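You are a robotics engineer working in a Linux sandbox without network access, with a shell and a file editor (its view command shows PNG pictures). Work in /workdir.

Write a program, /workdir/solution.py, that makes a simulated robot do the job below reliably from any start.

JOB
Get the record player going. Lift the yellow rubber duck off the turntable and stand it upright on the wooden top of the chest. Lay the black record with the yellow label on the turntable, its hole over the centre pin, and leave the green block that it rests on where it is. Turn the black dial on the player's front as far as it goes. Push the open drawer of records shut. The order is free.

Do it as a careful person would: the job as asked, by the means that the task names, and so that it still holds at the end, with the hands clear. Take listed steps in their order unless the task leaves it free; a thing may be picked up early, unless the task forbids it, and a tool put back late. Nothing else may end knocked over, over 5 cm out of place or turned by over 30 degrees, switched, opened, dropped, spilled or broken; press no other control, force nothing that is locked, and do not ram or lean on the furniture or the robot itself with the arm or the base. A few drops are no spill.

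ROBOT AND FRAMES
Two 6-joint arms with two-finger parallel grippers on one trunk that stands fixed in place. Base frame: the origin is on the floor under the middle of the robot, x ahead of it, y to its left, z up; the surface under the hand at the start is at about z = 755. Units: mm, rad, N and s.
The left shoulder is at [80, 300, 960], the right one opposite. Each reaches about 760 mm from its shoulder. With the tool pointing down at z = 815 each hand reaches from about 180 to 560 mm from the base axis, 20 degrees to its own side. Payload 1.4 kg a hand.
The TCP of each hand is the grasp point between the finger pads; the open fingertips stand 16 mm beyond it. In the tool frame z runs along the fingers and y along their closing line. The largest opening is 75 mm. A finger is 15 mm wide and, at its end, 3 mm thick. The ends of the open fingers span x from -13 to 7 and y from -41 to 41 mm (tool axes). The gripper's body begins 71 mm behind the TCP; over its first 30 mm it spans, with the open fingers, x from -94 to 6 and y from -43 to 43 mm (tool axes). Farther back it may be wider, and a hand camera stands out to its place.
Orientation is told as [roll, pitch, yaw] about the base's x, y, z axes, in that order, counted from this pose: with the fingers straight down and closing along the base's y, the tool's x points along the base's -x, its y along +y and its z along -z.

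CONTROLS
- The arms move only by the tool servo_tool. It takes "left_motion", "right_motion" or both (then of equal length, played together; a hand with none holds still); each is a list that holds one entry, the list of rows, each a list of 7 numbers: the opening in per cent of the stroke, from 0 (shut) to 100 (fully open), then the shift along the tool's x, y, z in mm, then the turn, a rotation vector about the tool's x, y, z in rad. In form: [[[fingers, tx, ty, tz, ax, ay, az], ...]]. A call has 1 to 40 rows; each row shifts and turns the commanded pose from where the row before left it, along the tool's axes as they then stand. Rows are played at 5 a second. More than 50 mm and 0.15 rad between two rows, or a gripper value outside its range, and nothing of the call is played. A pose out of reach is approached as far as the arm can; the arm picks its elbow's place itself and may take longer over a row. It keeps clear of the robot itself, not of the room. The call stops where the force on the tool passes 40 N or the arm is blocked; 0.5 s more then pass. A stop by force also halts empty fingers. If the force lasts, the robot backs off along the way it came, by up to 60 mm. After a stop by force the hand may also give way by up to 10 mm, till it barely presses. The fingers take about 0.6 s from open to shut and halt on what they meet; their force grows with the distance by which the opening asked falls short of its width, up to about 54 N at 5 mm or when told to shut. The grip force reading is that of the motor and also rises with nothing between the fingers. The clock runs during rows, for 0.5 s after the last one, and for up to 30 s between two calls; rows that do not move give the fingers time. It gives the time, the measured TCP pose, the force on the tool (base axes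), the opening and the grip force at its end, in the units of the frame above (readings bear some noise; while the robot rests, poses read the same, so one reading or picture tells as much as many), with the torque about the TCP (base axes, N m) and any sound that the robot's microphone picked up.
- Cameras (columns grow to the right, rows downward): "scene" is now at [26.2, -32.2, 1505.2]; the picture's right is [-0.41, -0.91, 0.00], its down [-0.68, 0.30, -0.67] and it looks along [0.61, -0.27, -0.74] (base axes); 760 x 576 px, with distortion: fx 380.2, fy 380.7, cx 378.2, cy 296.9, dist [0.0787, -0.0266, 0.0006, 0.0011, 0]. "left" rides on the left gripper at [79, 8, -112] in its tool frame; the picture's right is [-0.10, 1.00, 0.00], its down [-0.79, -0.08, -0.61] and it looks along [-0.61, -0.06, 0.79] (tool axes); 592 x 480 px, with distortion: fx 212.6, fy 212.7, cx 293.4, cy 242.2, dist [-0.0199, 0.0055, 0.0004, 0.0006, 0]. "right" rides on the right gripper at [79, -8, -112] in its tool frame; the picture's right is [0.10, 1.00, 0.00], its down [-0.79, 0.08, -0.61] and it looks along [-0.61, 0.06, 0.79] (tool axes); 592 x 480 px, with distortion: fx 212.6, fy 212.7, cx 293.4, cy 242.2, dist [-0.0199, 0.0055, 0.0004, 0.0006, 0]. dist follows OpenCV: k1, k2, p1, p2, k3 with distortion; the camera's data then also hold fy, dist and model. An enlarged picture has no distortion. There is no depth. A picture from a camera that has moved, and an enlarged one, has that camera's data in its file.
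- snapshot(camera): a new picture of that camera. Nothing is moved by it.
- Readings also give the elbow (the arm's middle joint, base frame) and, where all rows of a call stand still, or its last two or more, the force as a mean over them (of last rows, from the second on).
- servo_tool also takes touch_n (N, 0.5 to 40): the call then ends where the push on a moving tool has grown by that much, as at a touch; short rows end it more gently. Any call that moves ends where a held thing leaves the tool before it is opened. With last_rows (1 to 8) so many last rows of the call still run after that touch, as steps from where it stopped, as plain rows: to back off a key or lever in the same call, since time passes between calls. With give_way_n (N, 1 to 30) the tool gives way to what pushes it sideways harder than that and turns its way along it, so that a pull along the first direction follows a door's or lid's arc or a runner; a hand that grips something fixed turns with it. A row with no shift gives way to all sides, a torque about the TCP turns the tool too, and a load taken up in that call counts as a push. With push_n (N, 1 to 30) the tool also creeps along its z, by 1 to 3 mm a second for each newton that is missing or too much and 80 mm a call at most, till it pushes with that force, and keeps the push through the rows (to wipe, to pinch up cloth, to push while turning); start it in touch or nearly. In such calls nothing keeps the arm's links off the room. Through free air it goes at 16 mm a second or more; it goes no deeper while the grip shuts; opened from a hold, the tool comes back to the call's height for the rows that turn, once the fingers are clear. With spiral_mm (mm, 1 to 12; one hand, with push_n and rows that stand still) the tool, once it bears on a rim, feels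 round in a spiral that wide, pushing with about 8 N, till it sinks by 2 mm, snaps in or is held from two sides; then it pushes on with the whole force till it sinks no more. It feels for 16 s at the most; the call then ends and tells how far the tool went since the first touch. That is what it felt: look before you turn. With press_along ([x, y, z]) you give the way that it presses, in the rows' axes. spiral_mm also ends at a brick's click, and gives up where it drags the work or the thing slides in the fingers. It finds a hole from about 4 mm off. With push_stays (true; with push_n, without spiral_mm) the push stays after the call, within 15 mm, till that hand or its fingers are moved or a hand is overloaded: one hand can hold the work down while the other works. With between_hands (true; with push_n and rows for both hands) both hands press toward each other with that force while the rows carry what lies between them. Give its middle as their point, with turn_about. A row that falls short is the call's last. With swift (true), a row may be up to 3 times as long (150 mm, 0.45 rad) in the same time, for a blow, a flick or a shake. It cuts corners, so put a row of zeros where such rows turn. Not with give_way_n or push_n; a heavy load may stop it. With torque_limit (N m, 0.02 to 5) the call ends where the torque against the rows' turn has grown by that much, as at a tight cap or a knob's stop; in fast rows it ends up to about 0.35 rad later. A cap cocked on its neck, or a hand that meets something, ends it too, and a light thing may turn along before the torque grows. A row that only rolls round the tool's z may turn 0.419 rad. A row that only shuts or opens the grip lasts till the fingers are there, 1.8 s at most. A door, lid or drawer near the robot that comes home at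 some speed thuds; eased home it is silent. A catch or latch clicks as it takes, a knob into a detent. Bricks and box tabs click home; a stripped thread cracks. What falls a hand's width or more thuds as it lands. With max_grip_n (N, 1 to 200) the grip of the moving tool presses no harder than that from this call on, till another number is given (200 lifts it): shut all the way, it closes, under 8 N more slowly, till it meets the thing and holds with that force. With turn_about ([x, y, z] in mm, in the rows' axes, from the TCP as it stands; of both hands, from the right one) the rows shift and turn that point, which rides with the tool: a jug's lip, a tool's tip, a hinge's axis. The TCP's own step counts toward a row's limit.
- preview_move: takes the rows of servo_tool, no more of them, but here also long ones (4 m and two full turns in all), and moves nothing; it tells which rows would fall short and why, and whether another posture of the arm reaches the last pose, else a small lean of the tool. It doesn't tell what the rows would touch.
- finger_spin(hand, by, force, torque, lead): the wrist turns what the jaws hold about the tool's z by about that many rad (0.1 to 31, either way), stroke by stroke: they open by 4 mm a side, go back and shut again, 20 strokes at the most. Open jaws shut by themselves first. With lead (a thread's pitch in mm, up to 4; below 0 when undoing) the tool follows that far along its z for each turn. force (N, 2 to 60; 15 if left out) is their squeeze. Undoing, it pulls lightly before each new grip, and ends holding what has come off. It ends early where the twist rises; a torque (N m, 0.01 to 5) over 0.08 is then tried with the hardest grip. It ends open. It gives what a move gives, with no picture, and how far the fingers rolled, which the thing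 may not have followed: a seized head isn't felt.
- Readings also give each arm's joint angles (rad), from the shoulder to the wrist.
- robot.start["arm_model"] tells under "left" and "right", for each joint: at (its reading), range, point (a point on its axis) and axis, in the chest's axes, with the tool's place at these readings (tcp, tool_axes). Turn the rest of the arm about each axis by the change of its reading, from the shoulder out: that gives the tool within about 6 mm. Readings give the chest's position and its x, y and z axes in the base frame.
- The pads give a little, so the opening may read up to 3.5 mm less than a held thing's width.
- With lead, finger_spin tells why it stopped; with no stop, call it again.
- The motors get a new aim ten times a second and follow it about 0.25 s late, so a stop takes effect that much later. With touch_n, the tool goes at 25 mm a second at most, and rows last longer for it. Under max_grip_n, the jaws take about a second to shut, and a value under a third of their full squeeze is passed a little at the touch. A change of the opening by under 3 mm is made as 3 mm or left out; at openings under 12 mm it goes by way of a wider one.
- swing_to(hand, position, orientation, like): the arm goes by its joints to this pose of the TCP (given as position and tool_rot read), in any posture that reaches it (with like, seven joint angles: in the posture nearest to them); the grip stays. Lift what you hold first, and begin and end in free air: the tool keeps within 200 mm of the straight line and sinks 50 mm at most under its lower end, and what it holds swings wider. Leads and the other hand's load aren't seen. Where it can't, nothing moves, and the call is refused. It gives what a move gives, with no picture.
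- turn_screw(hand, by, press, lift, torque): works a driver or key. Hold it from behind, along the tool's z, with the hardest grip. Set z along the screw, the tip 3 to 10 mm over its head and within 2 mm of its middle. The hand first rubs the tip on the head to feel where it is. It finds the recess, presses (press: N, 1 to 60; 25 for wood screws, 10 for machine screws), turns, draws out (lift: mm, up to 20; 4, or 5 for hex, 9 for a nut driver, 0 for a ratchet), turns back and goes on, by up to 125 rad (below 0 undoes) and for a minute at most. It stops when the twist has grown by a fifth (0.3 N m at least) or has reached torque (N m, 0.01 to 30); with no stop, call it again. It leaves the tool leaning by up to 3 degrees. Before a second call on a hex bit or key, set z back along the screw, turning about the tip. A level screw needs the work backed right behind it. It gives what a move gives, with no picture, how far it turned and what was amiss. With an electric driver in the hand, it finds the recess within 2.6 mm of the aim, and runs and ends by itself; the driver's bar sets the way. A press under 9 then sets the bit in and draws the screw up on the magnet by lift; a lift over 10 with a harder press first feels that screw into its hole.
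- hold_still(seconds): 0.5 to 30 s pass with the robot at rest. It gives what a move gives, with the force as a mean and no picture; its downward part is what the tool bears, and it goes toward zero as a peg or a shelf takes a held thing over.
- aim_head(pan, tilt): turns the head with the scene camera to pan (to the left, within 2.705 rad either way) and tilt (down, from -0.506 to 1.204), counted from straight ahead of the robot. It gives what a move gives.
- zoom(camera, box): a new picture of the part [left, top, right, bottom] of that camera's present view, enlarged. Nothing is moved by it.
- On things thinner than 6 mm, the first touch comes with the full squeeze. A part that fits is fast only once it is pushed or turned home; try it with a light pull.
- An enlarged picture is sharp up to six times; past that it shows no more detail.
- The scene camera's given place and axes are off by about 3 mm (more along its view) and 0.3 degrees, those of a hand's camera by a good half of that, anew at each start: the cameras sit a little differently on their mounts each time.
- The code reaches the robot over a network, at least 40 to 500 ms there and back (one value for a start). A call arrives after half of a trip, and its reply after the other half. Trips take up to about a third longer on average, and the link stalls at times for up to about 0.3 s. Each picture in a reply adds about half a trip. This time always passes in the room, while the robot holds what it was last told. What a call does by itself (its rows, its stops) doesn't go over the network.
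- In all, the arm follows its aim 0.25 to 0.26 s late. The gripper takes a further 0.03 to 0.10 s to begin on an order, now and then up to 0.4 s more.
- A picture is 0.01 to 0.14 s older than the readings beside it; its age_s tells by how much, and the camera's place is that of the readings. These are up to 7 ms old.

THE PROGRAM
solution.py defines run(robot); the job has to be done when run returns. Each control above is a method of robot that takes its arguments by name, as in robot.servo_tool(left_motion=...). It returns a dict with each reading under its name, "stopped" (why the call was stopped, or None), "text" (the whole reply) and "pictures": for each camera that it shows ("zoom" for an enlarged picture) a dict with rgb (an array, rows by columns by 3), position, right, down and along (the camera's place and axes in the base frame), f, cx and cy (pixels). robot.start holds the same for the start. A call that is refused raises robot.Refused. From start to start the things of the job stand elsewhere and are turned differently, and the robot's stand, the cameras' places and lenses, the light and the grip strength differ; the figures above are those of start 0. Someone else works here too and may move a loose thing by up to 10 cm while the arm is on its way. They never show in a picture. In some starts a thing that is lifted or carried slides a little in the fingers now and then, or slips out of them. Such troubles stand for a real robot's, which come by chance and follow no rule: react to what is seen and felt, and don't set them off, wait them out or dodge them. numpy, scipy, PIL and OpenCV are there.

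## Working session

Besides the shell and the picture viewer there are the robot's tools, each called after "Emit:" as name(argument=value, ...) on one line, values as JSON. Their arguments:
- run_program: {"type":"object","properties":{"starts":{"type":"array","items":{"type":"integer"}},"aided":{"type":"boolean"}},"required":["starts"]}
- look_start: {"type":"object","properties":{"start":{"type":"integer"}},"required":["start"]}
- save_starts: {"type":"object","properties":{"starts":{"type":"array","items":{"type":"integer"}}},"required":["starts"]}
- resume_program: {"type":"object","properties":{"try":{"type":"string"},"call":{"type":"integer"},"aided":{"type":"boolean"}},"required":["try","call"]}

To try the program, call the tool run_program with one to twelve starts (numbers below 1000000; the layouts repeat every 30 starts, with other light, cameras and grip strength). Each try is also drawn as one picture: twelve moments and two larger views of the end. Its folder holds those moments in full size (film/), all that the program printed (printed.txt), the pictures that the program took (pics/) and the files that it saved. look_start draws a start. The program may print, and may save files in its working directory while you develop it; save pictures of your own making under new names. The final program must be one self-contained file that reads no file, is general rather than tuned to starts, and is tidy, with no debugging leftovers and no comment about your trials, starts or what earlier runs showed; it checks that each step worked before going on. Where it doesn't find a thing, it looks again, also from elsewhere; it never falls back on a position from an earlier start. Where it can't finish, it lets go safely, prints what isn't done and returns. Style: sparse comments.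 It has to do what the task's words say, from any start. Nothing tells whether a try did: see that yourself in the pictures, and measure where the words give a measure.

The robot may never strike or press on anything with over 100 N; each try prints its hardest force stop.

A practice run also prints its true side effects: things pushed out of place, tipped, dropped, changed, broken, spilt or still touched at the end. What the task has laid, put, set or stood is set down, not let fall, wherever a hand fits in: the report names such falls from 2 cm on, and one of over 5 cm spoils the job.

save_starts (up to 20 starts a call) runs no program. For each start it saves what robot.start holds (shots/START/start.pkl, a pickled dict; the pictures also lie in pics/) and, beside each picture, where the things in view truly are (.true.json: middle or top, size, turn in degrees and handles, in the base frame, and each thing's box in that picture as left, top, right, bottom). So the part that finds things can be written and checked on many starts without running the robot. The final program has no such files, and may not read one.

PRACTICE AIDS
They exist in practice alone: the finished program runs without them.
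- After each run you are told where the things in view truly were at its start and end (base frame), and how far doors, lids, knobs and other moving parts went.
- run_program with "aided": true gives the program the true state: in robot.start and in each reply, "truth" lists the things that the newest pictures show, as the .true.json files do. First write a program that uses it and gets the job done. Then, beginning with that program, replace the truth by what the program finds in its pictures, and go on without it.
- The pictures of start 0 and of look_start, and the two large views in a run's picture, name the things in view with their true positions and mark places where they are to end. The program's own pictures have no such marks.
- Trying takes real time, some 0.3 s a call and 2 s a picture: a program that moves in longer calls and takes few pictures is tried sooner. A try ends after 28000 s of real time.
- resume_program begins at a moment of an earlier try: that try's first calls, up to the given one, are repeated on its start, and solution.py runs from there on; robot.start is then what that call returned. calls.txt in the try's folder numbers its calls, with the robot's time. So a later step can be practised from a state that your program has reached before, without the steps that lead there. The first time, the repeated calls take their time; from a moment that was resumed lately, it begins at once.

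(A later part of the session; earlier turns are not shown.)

```bash
cd /workdir/dev; cat src/a_arm.py
```

```text
"""Gets the record player going: duck off, record on, drawer shut, dial turned.

Work is planned in the player's frame: origin on the chest top under the centre
pin, x to the right seen from the front, y towards the wall, z up (mm).
"""
from collections import Counter
from contextlib import contextmanager, suppress

import cv2
import numpy as np
from scipy.ndimage import binary_closing, binary_fill_holes, gaussian_filter1d
from scipy.optimize import least_squares
from scipy.spatial.transform import Rotation as Rot

rad = np.radians
EYE = np.eye(3)
RIGHT, BACK, UP = EYE


class Hitch(Exception):
    """A step did not go as planned."""


class Snag(Hitch):
    """The arm was held up where it now stands."""


def unit(v):
    return v / np.linalg.norm(v, axis=-1, keepdims=True)


def turn(vector):
    return Rot.from_rotvec(vector).as_matrix()


def tilted(normal):
    """The shortest turn that takes UP to normal."""
    return turn(np.cross(UP, normal) / np.sinc(np.arccos(np.clip(normal[2], -1, 1)) / np.pi))


def bearing(v):
    return np.arctan2(v[..., 1], v[..., 0])


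def angle_between(a, b):
    return Rot.from_matrix(np.swapaxes(a, -1, -2) @ b).magnitude()


def blend(p, axes, goal, goal_axes, parts):
    swing = Rot.from_matrix(goal_axes @ axes.T).as_rotvec()
    return p + np.outer(parts, goal - p), turn(np.outer(parts, swing)) @ axes


def variances(*sigmas):
    return np.diag(np.square(sigmas, dtype=float))


def combinations(*values):
    return [g.ravel() for g in np.meshgrid(*values, indexing='ij')]


def sweep_of(first, last, step):
    return rad(np.arange(first, last + step / 2, step))


def tool_axes(heading, pitch, roll):
    """Fingers along heading, pitched down; at roll 0 the camera hangs underneath."""
    heading, pitch, roll = np.broadcast_arrays(heading, pitch, roll)
    z = np.stack([np.cos(heading) * np.cos(pitch), np.sin(heading) * np.cos(pitch), -np.sin(pitch)], -1)
    level = np.stack([-np.sin(heading), np.cos(heading), 0 * heading], -1)
    x = np.cos(roll)[..., None] * np.cross(level, z) + np.sin(roll)[..., None] * level
    return np.stack([x, np.cross(z, x), z], -1)


# ---------------------------------------------------------------- arms

SIDE = {'left': 1., 'right': -1.}
LOW = np.array([-2.583, -1.536, 0.035, -1.536, 0.035, -2.059])
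HIGH = np.array([3.019, 2.059, 3.054, 1.536, 3.107, 2.059])
FRICTION = np.array([0.005, 0.011, 0.008, 0.006, 0.008, 0.006])
DOUBT = np.r_[.012, .012, .012, .07, .035, .07, np.repeat([.004, .006, .006], 3), 14, 14, 9, 2.5, 2.5, 2.5]
PASSING = np.repeat([0, 0, 1, 1, 0, 0, 1], 3)
UPPER, FORE, BEND = 264., np.hypot(245, 60), np.arctan2(60, 245)
WRIST, HAND, OFFSET, STROKE = 74., 166.3, 44., 75.
CAMERA = np.array([79., -8., -112.])


def forward(side, q):
    """TCP, tool axes and the points along the arm, in the base frame."""
    a = -side * q[..., 0]
    out = np.stack([np.cos(a), np.sin(a), 0 * a], -1)

    def dipped(t):
        return np.cos(t)[..., None] * out - np.sin(t)[..., None] * UP

    fore = q[..., 1] + q[..., 2] - np.pi / 2
    pitch = fore + q[..., 3]
    shoulder = np.array([60, 300 * side, 960]) + 20 * out
    elbow = shoulder + UPPER * dipped(q[..., 1] - np.pi / 2)
    hump = elbow + 60 * dipped(fore - np.pi / 2)
    knuckle = hump + 245 * dipped(fore)
    wrist = knuckle + WRIST * dipped(pitch)
    yaw, roll = side * (q[..., 4:5] - np.pi / 2), -side * q[..., 5:6]
    under = dipped(pitch + np.pi / 2)
    z = np.cos(yaw) * dipped(pitch) + np.sin(yaw) * np.cross(UP, out)
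    x = np.cos(roll) * under + np.sin(roll) * np.cross(z, under)
    axes = np.stack([x, np.cross(z, x), z], -1)
    return wrist + HAND * z + OFFSET * x, axes, (shoulder, elbow, hump, knuckle, wrist, under)


def inverse(side, p, axes):
    """Joint angles for a pose, and the reach that is left over."""
    x, z = axes[..., 0], axes[..., 2]
    wrist = p - HAND * z - OFFSET * x - [60, 300 * side, 960]
    a = bearing(wrist)
    out = np.stack([np.cos(a), np.sin(a), 0 * a], -1)
    yaw = np.arcsin(np.clip((z * np.cross(UP, out)).sum(-1), -1, 1))
    pitch = np.arctan2(-z[..., 2], (z * out).sum(-1))
    ahead = (wrist * out).sum(-1) - 20 - WRIST * np.cos(pitch)
    above = wrist[..., 2] + WRIST * np.sin(pitch)
    span = np.hypot(ahead, above)
    bend = np.arccos(np.clip((span ** 2 - UPPER ** 2 - FORE ** 2) / (2 * UPPER * FORE), -1, 1))
    lean = np.arctan2(ahead, above) - np.arctan2(FORE * np.sin(bend), UPPER + FORE * np.cos(bend))
    under = -np.sin(pitch)[..., None] * out - np.cos(pitch)[..., None] * UP
    roll = np.arctan2((x * np.cross(z, under)).sum(-1), (x * under).sum(-1))
    q = [-side * a, lean, bend + BEND, pitch - lean - bend - BEND + np.pi / 2, np.pi / 2 + side * yaw, -side * roll]
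    return np.stack(q, -1), UPPER + FORE - span


def joint_margin(q):
    return np.minimum(q - LOW, HIGH - q).min(-1)


def allowed(q):
    """Keeps the joints in range and the elbow on its side of full stretch."""
    return np.clip(q, LOW + 0.004 + [0, 0, BEND, 0, 0, 0], HIGH - 0.004)


def gripper_balls(side, width):
    """Rows of x, y, z, radius in tool axes, and 1 for what is meant to touch things."""
    balls = [(-OFFSET, 0, z, 30, 0) for z in (-105, -125, -145, -166)]
    balls += [(-86, 0, -105, 14, 0), (79, 8 * side, -121, 17, 0)]
    balls += [(x, 8 * side, -131, 8, 0) for x in (5, 30, 55)]
    for s in (1, -1):
        for z, back, thick in ((12, -7, 3), (-8, -22, 5), (-28, -43, 9), (-45, -63, 17), (-62, -88, 25)):
            balls += [(x, s * (width + thick) / 2, z, thick / 2, z > -30) for x in np.linspace(back, 5, 2 - back // 30)]
        balls += [(x, s * 37, z, 6, 0) for x in (-89, -59, -29, 1) for z in (-76, -87)]
    return np.array(balls, float)


class Arm:
    """Takes and gives true poses in the player's frame.

    error is a Kalman estimate of what the readings miss: lasting joint offsets, passing ones
    that change with the posture, a lasting turn and shift of the whole arm, and a passing shift.
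    """

    def __init__(self, robot, name):
        self.robot, self.name, self.side = robot, name, SIDE[name]
        self.reply = robot.start
        self.origin, self.frame = np.zeros(3), EYE
        self.error, self.doubt = np.zeros(len(DOUBT)), np.diag(DOUBT ** 2)
        self.aim = self.q
        self.opening = STROKE
        self.load = None
        self.heard = ''

    @property
    def q(self):
        return np.array(self.reply[self.name + '_joint angles'])[[0, 1, 3, 4, 5, 6]]

    @property
    def width(self):
        return self.reply[self.name + '_width']

    @property
    def squeeze(self):
        return self.reply[self.name + '_grasp_force']

    @property
    def force(self):
        return np.array(self.reply[self.name + '_contact_force']) @ self.frame

    @property
    def shoulder(self):
        return (np.array([60, 300 * self.side, 960]) - self.origin) @ self.frame

    def pose(self, q=None, error=None):
        e = self.error if error is None else error
        p, axes, _ = forward(self.side, (self.q if q is None else q) + e[:6] + e[6:12])
        frame = self.frame @ turn(e[12:15])
        return (p - self.origin) @ frame + e[15:18] + e[18:], frame.T @ axes

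    def solve(self, p, axes):
        e = self.error
        frame = self.frame @ turn(e[12:15])
        q, slack = inverse(self.side, self.origin + (p - e[15:18] - e[18:]) @ frame.T, frame @ axes)
        return q - e[:6] - e[6:12], slack

    def sensitivity(self, q):
        """How each error turns and shifts the hand's camera."""
        p, axes = self.pose(q)
        columns = []
        for step in 1e-4 * np.eye(len(DOUBT)):
            moved, turned = self.pose(q, self.error + step)
            swing = Rot.from_matrix(turned @ np.swapaxes(axes, -1, -2)).as_rotvec()
            columns.append(np.concatenate([swing, moved - p + (turned - axes) @ CAMERA], -1))
        return 1e4 * np.stack(columns, -1)

    def spread(self, q):
        effect = self.sensitivity(q)
        return effect @ self.doubt @ np.swapaxes(effect, -1, -2) + variances(.002, .002, .002, .7, .7, .7)

    def learn(self, correction, information):
        """Takes in a turn and shift of the hand's camera that was fitted with spread as its prior."""
        spread = self.spread(self.q)
        gain = self.doubt @ self.sensitivity(self.q).T @ np.linalg.inv(spread)
        self.error = self.error + gain @ correction
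        self.doubt = self.doubt - gain @ (spread - np.linalg.inv(information + np.linalg.inv(spread))) @ gain.T

    def fade(self, travel):
        keep = np.exp(-travel * PASSING / 1.2)
        self.error = self.error * keep
        self.doubt = self.doubt * np.outer(keep, keep) + np.diag((1 - keep ** 2) * DOUBT ** 2)

    def balls(self, q, opening=None, load=None, whole=False):
        """Centres, radii and touch flags of balls that cover the arm and its load."""
        p, axes = self.pose(q)
        shoulder, elbow, hump, knuckle, wrist, under = forward(self.side, q)[2]
        hand = gripper_balls(self.side, max(self.opening, self.width) if opening is None else opening)
        load = self.load if load is None else load
        if load is not None:
            hand = np.vstack([hand, np.c_[load, np.ones(len(load))]])
        links = [(wrist - 38 * under, 36), (wrist - 62 * under, 42), ((wrist + knuckle) / 2, 38)]
        links += [(knuckle + (hump - knuckle) * t, 40) for t in (0, .2, .4, .6)]
        if whole:
            links += [(elbow + (shoulder - elbow) * t, 55) for t in np.linspace(0, 1, 7)]
            links += [(hump, 58), (hump + (knuckle - hump) * .2, 52)]
        centres = p[..., None, :] + hand[:, :3] @ np.swapaxes(axes, -1, -2)
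        joints = (np.stack([c for c, _ in links], -2) - self.origin) @ self.frame + self.error[15:18]
        return (np.concatenate([centres, joints], -2), np.r_[hand[:, 3], [r for _, r in links]],
                np.r_[hand[:, 4], np.zeros(len(links))] > 0)

    def send(self, aims, openings=None, **options):
        """Plays rows through the given joint aims; returns why they were stopped, if they were."""
        p, axes, _ = forward(self.side, np.array([self.aim, *aims]))
        openings = [self.opening] * len(aims) if openings is None else openings
        rows = [np.r_[100 * w / STROKE, a.T @ d, Rot.from_matrix(a.T @ b).as_rotvec()].tolist()
                for w, d, a, b in zip(openings, np.diff(p, axis=0), axes, axes[1:])]
        before = self.q
        try:
            self.reply = self.robot.servo_tool(**{self.name + '_motion': [rows]}, **options)
        except self.robot.Refused as refusal:
            raise Hitch(f'a move was refused: {refusal}')
        self.fade(np.linalg.norm(self.q - before))
        self.heard += str(self.reply.get('heard', ''))
        stopped = self.reply['stopped']
        self.aim = self.q if stopped else aims[-1]
        if stopped and 'left the tool' in stopped and self.load is not None:
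            raise Hitch('the hand has lost its load')
        if not stopped and 'out of reach' in self.reply['text']:
            stopped = 'short of its pose'
            self.anchor()
        return stopped

    def anchor(self):
        """Rows are relative, so a command that has gone astray is set to the pose that is read."""
        self.aim = self.q
        position, orientation, like = ([float(v) for v in self.reply[f'{self.name}_{key}']]
                                       for key in ('position', 'tool_rot', 'joint angles'))
        with suppress(self.robot.Refused):
            self.reply = self.robot.swing_to(hand=self.name, position=position, orientation=orientation, like=like)

    def grip(self, opening, rows=1, **options):
        self.opening = opening
        for count in (rows, rows, 1):
            openings = np.linspace(np.clip(self.width, 0, STROKE), opening, count + 1)[1:]
            if not self.send([self.aim] * count, openings, **options):
                break

    def between(self, start, goal, step):
        p, axes, _ = forward(self.side, np.linspace(start, goal, 9))
        length = 8 * np.linalg.norm(np.diff(p, axis=0), axis=1).max()
        sweep = 8 * angle_between(axes[:-1], axes[1:]).max()
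        count = int(max(length, 300 * sweep, 250 * np.abs(goal - start).max()) / step) + 1
        return list(np.linspace(start, goal, count + 1)[1:])

    def follow(self, path, step=30., may_stop=False, **options):
        """Goes through joint waypoints, leading each joint by its friction."""
        last, aims = self.q, [self.aim]
        lead = np.clip(self.aim - last, -FRICTION, FRICTION)
        for goal in path:
            for q in self.between(last, goal, step):
                lead = np.clip(lead + 2 * (q - last), -FRICTION, FRICTION)
                aims += self.between(aims[-1], allowed(q + lead), 42)
                last = q
        for i in range(1, len(aims), 40):
            stopped = self.send(aims[i:i + 40], **options)
            if stopped and not may_stop:
                raise Snag(f'the {self.name} arm was {stopped}')
            if stopped:
                return stopped

    def settle(self, p, axes, within):
        """Leads the joints that friction has left short, but never so far that the hand would press hard."""
        for _ in range(4):
            now, now_axes = self.pose()
            if np.linalg.norm(now - p) + 60 * angle_between(now_axes, axes) < within:
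                break
            goal = allowed(self.solve(p, axes)[0])
            way, lead = np.sign(goal - self.q), self.aim - self.q
            needed = np.clip(way * lead, 0.6 * FRICTION, 2.5 * FRICTION)
            aim = np.where(np.abs(goal - self.q) > 0.0015, goal + way * needed, self.aim)
            stopped = self.send(self.between(self.aim, allowed(aim), 10))
            if stopped:
                raise Snag(f'the {self.name} arm was {stopped}')
        if np.linalg.norm(self.pose()[0] - p) > within + 7:
            self.anchor()
            raise Snag(f'the {self.name} hand did not get to its place')

    def trace(self, p, axes, step, **options):
        path, slack = self.solve(p, axes)
        if slack[-1] < -15 or joint_margin(path[-1]) < -0.08:
            raise Hitch('a pose is out of reach')
        path = allowed(path)
        if np.abs(np.diff(np.vstack([self.q, path]), axis=0)).max() > 0.6:
            path = path[-1:]
        return self.follow(path, step * 1.2, **options)

    def line(self, goal, goal_axes=None, step=15., within=None, **options):
        p, axes = self.pose()
        goal_axes = axes if goal_axes is None else goal_axes
        count = int(max(np.linalg.norm(goal - p), 300 * angle_between(axes, goal_axes)) / step) + 1
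        stopped = self.trace(*blend(p, axes, goal, goal_axes, np.linspace(0, 1, count + 1)[1:]), step, **options)
        if within and not stopped:
            self.settle(goal, goal_axes, within)
        return stopped

    def urge(self, shift, step=4.):
        """Shifts the command, not the hand: in touch, this presses harder."""
        p, axes = self.pose(self.aim)
        return self.send(self.between(self.aim, allowed(self.solve(p + shift, axes)[0]), step))
```

```bash
cd /workdir/dev; sed -n 1,430p src/c_job.py
```

```text
# ---------------------------------------------------------------- the job

LANDMARKS = np.array([(x, y, DECK) for x in (-120, 40, 200) for y in (-125, 0, 125)]
                     + [(0, 0, 140), (-110, -136, 20), (80, -136, 20), (14, -232, -68), (14, -162, -68)], float)
SHELF = np.array([(x, y, BLOCK) for x in (290, 345, 400) for y in (-115, -60, -5, 130)], float)
MIDDLE = np.array([40., -20., 60.])
FOLDED = np.array([-0.5, -0.7, 2.4, 0.9, np.pi / 2, 0.])
FLAT = np.array([1., 1., 0.])
STROKE_PARTS = np.linspace(0, 1, 10)
NO_LOAD = np.zeros((0, 4))
DIAL_STOP = rad(60)
TRIES = 5
LEAST_MERIT = -60.
LEAST_WIDTH = {'duck': 22., 'record': 0.45}


class Job:
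    def __init__(self, robot):
        self.robot = robot
        self.arm, self.spare = Arm(robot, 'right'), Arm(robot, 'left')
        self.eye = self.eye_fit = self.picture = None
        self.duck, self.duck_yaw = None, 0.
        self.platter_bare = self.duck_set_down = False
        self.record, self.record_normal = None, UP
        self.block = None
        self.drawer, self.dial, self.dial_home = 120., 0., False
        self.held = self.hold = self.label_up_roll = None
        self.snags = []

    # ------------------------------------------------------------ pictures

    def view_of(self, camera, picture, white=None):
        view, arm = View(picture, white), self.arm
        if camera == 'scene':
            view.position, view.axes = (view.position - arm.origin) @ arm.frame, arm.frame.T @ view.axes
            if self.eye_fit:
                view.position, view.axes = self.eye_fit.undo(view.position, view.axes)
            self.eye = view.position
            for either in (arm, self.spare):
                view.hide_balls(*either.balls(either.q, load=NO_LOAD, whole=True)[:2])
        else:
            (p, axes), (read, read_axes, _) = arm.pose(), forward(arm.side, arm.q)
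            twist = axes @ read_axes.T
            view.position, view.axes = p + twist @ (view.position - read), twist @ view.axes
            view.hide_gripper(p, axes, arm.width)
        return view

    def look(self, camera):
        self.picture = self.robot.snapshot(camera=camera)['pictures'][camera]
        return self.view_of(camera, self.picture)

    def enlarge(self, camera, view, centre, radius):
        reach = radius * view.axes.T[:2]
        uv = view.project(centre + np.vstack([reach, -reach]))
        half = view.size * np.clip((np.ptp(uv, axis=0) / view.size).max(), 1 / 6, 1) / 2
        middle = np.clip(view.project(centre), half, view.size - half)
        reply = self.robot.zoom(camera=camera, box=[int(v) for v in (*(middle - half), *(middle + half))])
        return self.view_of(camera, reply['pictures']['zoom'], view.white)

    def locate_player(self):
        self.spare.follow([FOLDED])
        pan, tilt = self.robot.start['head pan, tilt']
        for attempt, offset in enumerate((0., 0., 0., -0.6, 0.6, -1.2, 1.2)):
            if attempt in (1, 2):
                self.arm.follow([FOLDED - [1.4 * (attempt - 1), 0, 0.3, 0, 0, 0]])
            if offset:
                self.robot.aim_head(pan=float(np.clip(pan + offset, -2.7, 2.7)), tilt=tilt)
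            support, origin, axes = find_player(self.look('scene'))
            if support > 165:
                for arm in (self.arm, self.spare):
                    arm.origin, arm.frame = origin, axes
                self.view_of('scene', self.picture)
                return
        raise Hitch('the record player was not found')

    def survey(self):
        """Finds the things anew: by the head camera with the arm out of the way, then by the hand's."""
        known = [p + circle(45, 8) + z * UP for p, z in ((self.duck, 45), (self.record, 0)) if p is not None]
        tried = []
        for target in (None, None, None, MIDDLE, SHELF.mean(0)):
            if target is None:
                self.park(np.vstack([LANDMARKS, SHELF] + known), tried)
                if not tried:
                    self.duck = self.record = None
                tried.append(self.arm.q[0])
                self.scan()
            else:
                self.spot_things('right', self.overview(target)[0])
            if self.duck is not None and self.record is not None:
                return

    def scan(self):
        view = self.look('scene')
        close = self.enlarge('scene', view, MIDDLE, 230)
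        if self.eye_fit:
            fit = fit_player(close, MAT * UP, variances(1e-5, 1e-5, .03, 8, 8, .01), tries=400)
            for arm in (self.arm, self.spare) if fit.support > 130 else ():
                arm.origin, arm.frame = arm.origin + arm.frame @ fit.x[3:], arm.frame @ turn(fit.x[2] * UP)
        else:
            fit = fit_player(close, MAT * UP, variances(.005, .005, .01, 4, 4, 4), tries=400)
            self.eye_fit = fit if fit.support > 130 else None
        view = self.view_of('scene', self.picture)
        self.spot_things('scene', view)
        if self.drawer > 4:
            gap = drawer_gap(self.enlarge('scene', view, TAG_EDGES[:, 0].mean(0) - 60 * BACK, 140))
            self.drawer = self.drawer if gap is None else max(gap, 0)

    def spot_things(self, camera, view):
        if self.record is None:
            self.spot_record(camera, view)
        if self.duck is None:
            self.spot_duck(camera, view)

    def spot_record(self, camera, view):
        heights = BLOCK + 1, MAT + 1, 1
        found = [find_label(view, heights)]
        if found[0][0] < 0.6:
            found.append(find_label(self.enlarge(camera, view, SHELF.mean(0), 200), heights))
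        share, centre, _ = max(found, key=lambda f: f[0])
        if share > 0.4:
            close = self.enlarge(camera, view, centre, 75)
            share, centre, normal = find_label(close, (None, centre[2]))
            if share > 0.55 and floor_under(centre) == MAT and normal[2] > LEVEL:
                guess = close.at_height(centre - close.position, MAT + 1)
                share, centre, normal = fit_label(close, guess, variances(.05, .05, .001, 4, 4, .01), tries=300)
            if share > 0.5:
                self.record, self.record_normal = centre, normal
                if self.block is None or abs(centre[2] - BLOCK) < 6 and normal[2] > LEVEL:
                    self.block = centre * FLAT

    def hide_clutter(self, view):
        """Leaves out what may cover the duck or pass for it."""
        view.hide_balls(TONE_ARM[:, :3], TONE_ARM[:, 3] - 2)
        if self.record is not None:
            view.hide_hull(self.record + circle(LABEL + 3, 16))
        if self.block is not None:
            view.hide_hull(np.vstack([self.block + circle(50, 16) + z * UP for z in (0, BLOCK)]))
        return view

    def spot_duck(self, camera, view):
        overlap, place, _ = find_duck(self.hide_clutter(view))
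        if overlap > 0.55:
            close = self.hide_clutter(self.enlarge(camera, view, place + 35 * UP, 80))
            overlap, place, yaw = fit_duck(close, place, 10)
            if overlap > 0.75:
                self.duck, self.duck_yaw, self.platter_bare = place, yaw, floor_under(place) < MAT

    def sight_player(self):
        """Corrects the arm from its camera's view of the player; returns the view and whether that worked."""
        arm = self.arm
        view = self.look('right')
        view.hide_balls(TONE_ARM[:, :3], TONE_ARM[:, 3])
        p, axes = arm.pose()
        fit = fit_player(view, p + axes @ CAMERA, arm.spread(arm.q), tries=5000)
        doubt = arm.doubt
        if fit.support < 0.72 * fit.seen:
            arm.doubt = 2 * doubt + np.diag(PASSING * 8 * DOUBT ** 2)
            loose = fit_player(view, p + axes @ CAMERA, arm.spread(arm.q), tries=8000)
            if loose.support > max(1.2 * fit.support, 0.55 * loose.seen, 40):
                fit, doubt = loose, arm.doubt
        arm.doubt = doubt
        found = fit.support > max(35, 0.45 * fit.seen)
        if found:
            arm.learn(-np.r_[fit.x[:3], turn(-fit.x[:3]) @ fit.x[3:]], fit.information)
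        return self.view_of('right', self.picture), found

    def overview(self, target=MIDDLE):
        """Looks down at the target from the pose that tells most about the arm's errors."""
        arm = self.arm
        heading, pitch, roll, distance = combinations(sweep_of(70, 190, 15), sweep_of(25, 70, 15),
                                                      sweep_of(-120, 120, 30), [280, 350, 420])
        axes = tool_axes(heading, pitch, roll)
        q, slack = arm.solve(target - axes @ CAMERA - distance[:, None] * (axes @ [-0.1, 0, 1]), axes)
        q = q[(slack > 15) & (joint_margin(q) > 0.1) & (np.sin(q[:, 4]) > 0.35)]
        merit = np.linalg.slogdet(arm.spread(q))[1] - 0.3 * np.linalg.norm(q - arm.q, axis=1)
        arm.follow(self.route(q[np.argmax(merit + 0.3 * np.minimum(self.clearance(q), 75))], 65))
        return self.sight_player()

    def calibrate(self):
        sightings = 0
        for _ in range(8):
            sightings += self.overview()[1]
            if sightings == 3:
                return
        raise Hitch('the hand camera did not recognise the player')

    # ------------------------------------------------------------ planning

    def distances(self, points):
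        near = {
            'chest': np.minimum(box_distance(points, (-212, -172, -32), (672, 270, 0)),
                                box_distance(points, (-212, DRAWER_FRONT, -600), (672, 270, 0))),
            'drawer': box_distance(points, (-200, DRAWER_FRONT - self.drawer, -192), (228, 0, -32)),
            'knobs': np.min([post_distance(points, np.array(xy), 15, -136, -112)
                             for xy in ((14, DRAWER_FRONT - self.drawer - 18), (446, DRAWER_FRONT - 18))], 0),
            'player': box_distance(points, *PLAYER),
            'turntable': post_distance(points, UP, 99, DECK, MAT),
            'dial': box_distance(points, DIAL - 14, DIAL + 14),
            'tone arm': np.min([box_distance(points, (145, -81, 120), (183, -52, 146)),
                                box_distance(points + 0.24 * points[..., 1:2] * UP, (149, -55, 119), (161, 118, 131)),
                                post_distance(points, np.array([155, 85]), 16, DECK, 118)], 0) - 5,
            'cord': np.minimum(box_distance(points, (150, 135, 0), (245, 270, 40)),
                               box_distance(points, (200, 235, 0), (260, 280, 125))),
            'walls': np.minimum(250 - points[..., 1], points[..., 0] + 240),
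            'robot': robot_distance(self.arm.origin + points @ self.arm.frame.T),
        }
        if self.duck is not None:
            parts = self.duck + DUCK[:, :3] @ turn(self.duck_yaw * UP).T
            near['head'] = np.linalg.norm(points - parts[1], axis=-1) - 21
            near['duck'] = post_distance(points, parts[0], 28, parts[0, 2] - 8, parts[0, 2] + 8) - 11
        if self.record is not None:
            near['record'] = post_distance((points - self.record) @ self.record_axes(), UP, RECORD, -2, 2)
        if self.block is not None:
            near['block'] = post_distance(points, self.block, 44, 0, BLOCK)
        return near

    def clearance(self, q, touch=(), **shape):
        """The least gap between arm and room; fingertips and load may meet the things in touch."""
        centres, radii, tips = self.arm.balls(q, **shape)
        gaps = [(d - radii + 1000 * (tips & (name in touch))).min(-1) for name, d in self.distances(centres).items()]
        shoulder, elbow, _, knuckle, wrist, _ = forward(self.arm.side, q)[2]
        gaps += [2 * (robot_distance(elbow + t * (shoulder - elbow)) - 36) for t in (0, .15, .3)]
        hand, size = self.arm.origin + centres[..., radii < 35, :] @ self.arm.frame.T, radii[radii < 35]
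        gaps += [2 * (rod_distance(hand, shoulder, end) - size - 38).min(-1) for end in (elbow, shoulder - 90 * UP)]
        gaps += [150 * np.abs(q - snag).max(-1) for snag in self.snags]
        # Tool moves cannot steer the wrist across the arm's own base axis.
        ahead = (wrist[..., 0] - 60) * np.cos(q[..., 0]) + (wrist[..., 1] + 300) * np.sin(q[..., 0])
        return np.min(gaps + [robot_distance(knuckle) - 55, 3 * (ahead - 70)], 0)

    def rate(self, stages, touch=(), enough=25., **shape):
        """Merit of candidate moves, each a few tool poses: room around the arm, in its joints, in its reach."""
        solved = [self.arm.solve(p, axes) for p, axes in stages]
        q, slack = np.array([s[0] for s in solved]), np.min([s[1] for s in solved], 0)
        margin = joint_margin(q).min(0)
        travel = np.abs(np.diff(q, axis=0)).max((0, 2), initial=0)
        merit = 80 * np.minimum(margin, 0.25) + 0.6 * np.minimum(slack, 25) - 15 * np.maximum(travel - 0.6, 0)
        ok = (slack > 1) & (margin > 0.025) & (travel < 1.5)
        merit[~ok] = -np.inf
        if ok.any():
            gap = np.min([self.clearance(at[ok], touch, **shape) for at in (*q, *(q[1:] + q[:-1]) / 2)], 0)
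            merit[ok] += np.minimum(gap - enough, 0) + 3 * np.minimum(gap - 0.4 * enough, 0)
        return merit

    @staticmethod
    def best(merit, what):
        if merit.max() < LEAST_MERIT:
            raise Hitch(f'there is no way to reach {what}')
        return int(merit.argmax())

    def route(self, goal, gap):
        """Joint waypoints that keep the gap to the room; a load is carried low and over the chest."""
        arm = self.arm
        ends = np.array([arm.q, goal])
        end_gaps = self.clearance(ends)

        def lack(path):
            q = np.vstack([np.linspace(a, b, 2 + int(np.abs(b - a).max() / 0.05)) for a, b in zip(path, path[1:])])
            ramp = (end_gaps - 2 + 50 * np.abs(q[:, None] - ends).max(2)).min(1)
            return max(0, (np.minimum(gap, ramp) - self.clearance(q)).max())

        def cost(path):
            travel = np.linalg.norm(np.diff(path, axis=0) * [2, 2, 1.5, 1, 1, .5], axis=1)
            if not self.held:
                return travel.sum()
            p, axes = arm.pose(np.linspace(path[:-1], path[1:], 4))
            _, y, z = (p + axes @ arm.load[:, :3].mean(0)).T
            upright = (axes[..., 2, :] @ axes[0, 0, 2]).T
            return travel @ (np.maximum(z - 40, 30) + np.maximum(-60 - y, 0) + 80 * (1 - upright)).mean(1) / 120

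        random = np.random.default_rng(0)
        parts, (p, axes) = np.linspace(0, 1, 5), arm.pose(ends)
        arch, paths = np.sin(np.pi * parts), [np.linspace(*ends, 5)]
        for places, turns in (blend(p[0], axes[0], p[1], axes[1], parts), arm.pose(paths[0])) if self.held else ():
            for lift, back in zip(*combinations(np.arange(0, 241, 20), [0, 40, 80])):
                q = arm.solve(places + np.outer(np.sqrt(arch), [0, back, lift]), turns)[0]
                paths.append(np.vstack([arm.q, allowed(q[1:-1]), goal]))
        path = min(paths, key=lambda path: cost(path) + 0.3 * lack(path))
        short = lack(path)
        for attempt in range(900):
            if short == 0 and not self.held and (attempt == 0 or attempt > 250):
                break
            bump = arch if attempt % 2 else np.arange(5) == random.integers(1, 4)
            change = np.outer(bump, random.normal(size=6) * random.uniform(0.1, 0.8) ** 2)
            trial = path.copy()
            trial[1:-1] = np.clip(allowed(path + change)[1:-1], LOW + 0.05, HIGH - 0.05)
            if cost(trial) < cost(path) + 0.3 * short:
                trial_short = lack(trial)
                if cost(trial) + 0.3 * trial_short < cost(path) + 0.3 * short:
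                    path, short = trial, trial_short
        if short > 0.6 * gap:
            raise Hitch('there is no free way for the arm')
        return list(path[1:])

    def go(self, p, axes, gap=40.):
        goal = allowed(self.arm.solve(p, axes)[0])
        self.arm.follow(self.route(goal, gap), 18 if self.held else 30)
        self.arm.settle(*self.arm.pose(goal), 6)

    def sight_gaps(self, q, targets):
        """How far the head camera's lines to the targets pass beside the arm."""
        centres, radii, _ = self.arm.balls(q, load=NO_LOAD, whole=True)
        ahead = centres - self.eye
        along = ahead @ np.swapaxes(unit(targets - self.eye), -1, -2)
        return (np.sqrt(np.maximum((ahead ** 2).sum(-1, keepdims=True) - along ** 2, 0)) - radii[:, None]).min(-2)

    def park(self, targets, tried):
        """Moves the arm clear of the things, and out of the head camera's lines to the targets."""
        arm = self.arm
        base, lean, elbow, pitch = combinations(np.arange(-2., 1.1, 0.25), np.arange(-1.2, 0.5, 0.3),
                                                np.arange(1.6, 2.9, 0.3), [0., 0.6, 1.2])
        q = np.vstack([arm.q, np.stack([base, lean, elbow, pitch, 0 * base + np.pi / 2, 0 * base], 1)])
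        centres = arm.balls(q, whole=True)[0]
        spread = np.linalg.norm((centres - arm.shoulder)[..., :2], axis=-1).max(1)
        strays = (spread > 380) & (centres[..., 0].max(1) > 680)
        merit = np.clip(self.sight_gaps(q, targets), -10, 25).sum(1) + 4 * np.minimum(self.clearance(q), 70)
        merit -= sum(400 * (np.abs(q[:, 0] - base) < 0.7) for base in tried)
        goal = q[np.argmax(merit - 500 * strays - 6 * np.abs(q - arm.q).sum(1))]
        if np.abs(goal - arm.q).max() > 0.05:
            arm.follow(self.route(goal, 50))

    def back_off(self):
        """Draws the hand straight out of a tight place."""
        arm = self.arm
        if self.clearance(arm.q) > 20:
            return
        p, axes = arm.pose()
        ways = unit(np.array([-axes[:, 2], 0.5 * UP - axes[:, 2], UP - 0.5 * axes[:, 2], UP, -BACK, UP - BACK]))
        q = allowed(arm.solve(p + np.multiply.outer([12, 25, 45], ways), axes)[0])
        arm.follow(q[:, self.clearance(q).sum(0).argmax()], step=12)

    def check_hold(self):
        if self.held and (self.arm.width < LEAST_WIDTH[self.held] or self.arm.squeeze < 3):
            lost, self.held, self.arm.load = self.held, None, None
            raise Hitch(f'the {lost} slipped out of the fingers')

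    # ------------------------------------------------------------ the platter

    def ride(self, angle):
        if not self.platter_bare:
            self.duck, self.duck_yaw = turn(angle * UP) @ self.duck, self.duck_yaw + angle

    @contextmanager
    def platter_turned(self, angle):
        self.ride(angle)
        yield
        self.ride(-angle)

    def rub(self, tracks, angle=0., least=LEAST_MERIT):
        """Draws the flat of a fingertip along one of the tracks, if it can; the platter turns by angle with it."""
        arm = self.arm
        k, swing, pitch, roll = combinations(range(len(tracks)), sweep_of(-30, 30, 10), sweep_of(20, 70, 5),
                                             rad([-90, -75, -60, 60, 75, 90]))
        axes = tool_axes(bearing(-arm.shoulder) + swing, pitch, roll)

        def poses(n, height, i=slice(None)):
            return tracks[k[i], n] + height * UP - 16 * axes[i, :, 2], axes[i]

        merits, touch = [], ('turntable', 'player', 'record')
        for n, heights in ((0, (45, 20, -3)), (3, (-3,)), (6, (-3,)), (9, (-3, 20, 45))):
            with self.platter_turned(STROKE_PARTS[n] * angle):
                merits.append(self.rate([poses(n, h) for h in heights], touch, 20, opening=0))
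        length = np.linalg.norm(tracks[k, 9] - tracks[k, 0], axis=1)
        merit = np.min(merits, 0) - 3 * np.abs(roll) - 3 * np.abs(swing) + 10 * pitch + length / 8
        i = merit.argmax()
        if merit[i] < least:
            return False
        arm.grip(0, max_grip_n=20)
        self.go(*poses(0, 45, i), gap=30)
        self.sight_player()
        arm.line(*poses(0, 10, i), within=3)
        arm.line(*poses(0, -10, i), step=5)
        arm.trace(*poses(slice(1, None), -10, i), step=6)
        self.ride(bearing(tracks[k[i], 9]) - bearing(tracks[k[i], 0]))
        arm.line(*poses(9, 45, i), step=8)
        return True

    def wheel(self, angle):
        """Turns the platter by this angle, or part of it."""
        sweeps = np.clip(angle, -rad([40, 75]), rad([40, 75]))
        sweep, first = combinations(np.unique(sweeps), bearing(self.arm.shoulder) + sweep_of(-90, 90, 10))
        a = first[:, None] + np.outer(sweep, STROKE_PARTS)
        return self.rub(np.stack([80 * np.cos(a), 80 * np.sin(a), 0 * a + MAT], -1), sweeps[1])

    # ------------------------------------------------------------ the duck

    def duck_grasps(self):
        """Poses that pinch the duck's head; at the end of its reach the hand stays a little short of the middle."""
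        facing = turn(self.duck_yaw * UP)
        head = self.duck + facing @ HEAD
        out = head - self.arm.shoulder
        swing, pitch, roll, short = combinations(sweep_of(-48, 48, 4), sweep_of(8, 71, 3), sweep_of(-42, 42, 6),
                                                 [0, 4, 8] if np.hypot(*out[:2]) > 700 else [0])
        axes = tool_axes(bearing(out) + swing, pitch, roll)
        p = head + 2 * UP - short[:, None] * axes[..., 2]
        merit = self.rate([(p - 45 * axes[..., 2] + 15 * UP, axes), (p, axes)], ('head', 'duck'), opening=STROKE)
        merit -= 14 * np.abs(roll) + 25 * np.abs(pitch - rad(50)) + 5 * np.abs(swing) + 1.5 * short
        tips = p[:, None] + np.stack(combinations([7], [-38, -28, 28, 38], [-16, 0, 16]), 1) @ np.swapaxes(axes, 1, 2)
        spare = body_distance((tips - self.duck) @ facing).min(1)
        merit -= 2.5 * np.maximum(8 - spare, 0)
        # A pad that meets the beak at a slant twists the duck out of the grip.
        firm = np.interp(np.abs(axes[..., 1] @ facing @ BEAK), np.cos(rad([74, 56, 24, 6])), [1, 0.45, 0.45, 0.68])
        return p - np.outer(np.clip(spare - 5, 0, 4), UP), axes, LEAST_MERIT + firm * (merit - LEAST_MERIT)

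    def helpful_turn(self):
        """The turn of the platter that would bring the duck within easy reach; 0 if none is needed or helps."""
        now = max(self.duck_grasps()[2].max(), -200)
        if now > 3 or self.platter_bare:
            return 0.
        angles, merits = sweep_of(-180, 160, 20), []
        for angle in angles:
            with self.platter_turned(angle):
                merits.append(self.duck_grasps()[2].max())
        merits = np.clip(merits, -200, 20)
        merits = (2 * merits + np.roll(merits, 1) + np.roll(merits, -1)) / 4 - 4 * np.abs(angles)
        return angles[merits.argmax()] if merits.max() > now + 8 else 0.

    def reach_for_duck(self):
        arm = self.arm
        for _ in range(4):
            p, axes, merit = self.duck_grasps()
            i = self.best(merit, 'the duck')
            self.go(p[i] - 75 * axes[i, :, 2] + 35 * UP, axes[i])
            if not self.sight_duck():
                continue
            p, axes, merit = self.duck_grasps()
            i = self.best(merit - 40 * angle_between(arm.pose()[1], axes), 'the duck')
            seen_at = self.duck
            arm.line(p[i] - 45 * axes[i, :, 2] + 15 * UP, axes[i], within=3)
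```

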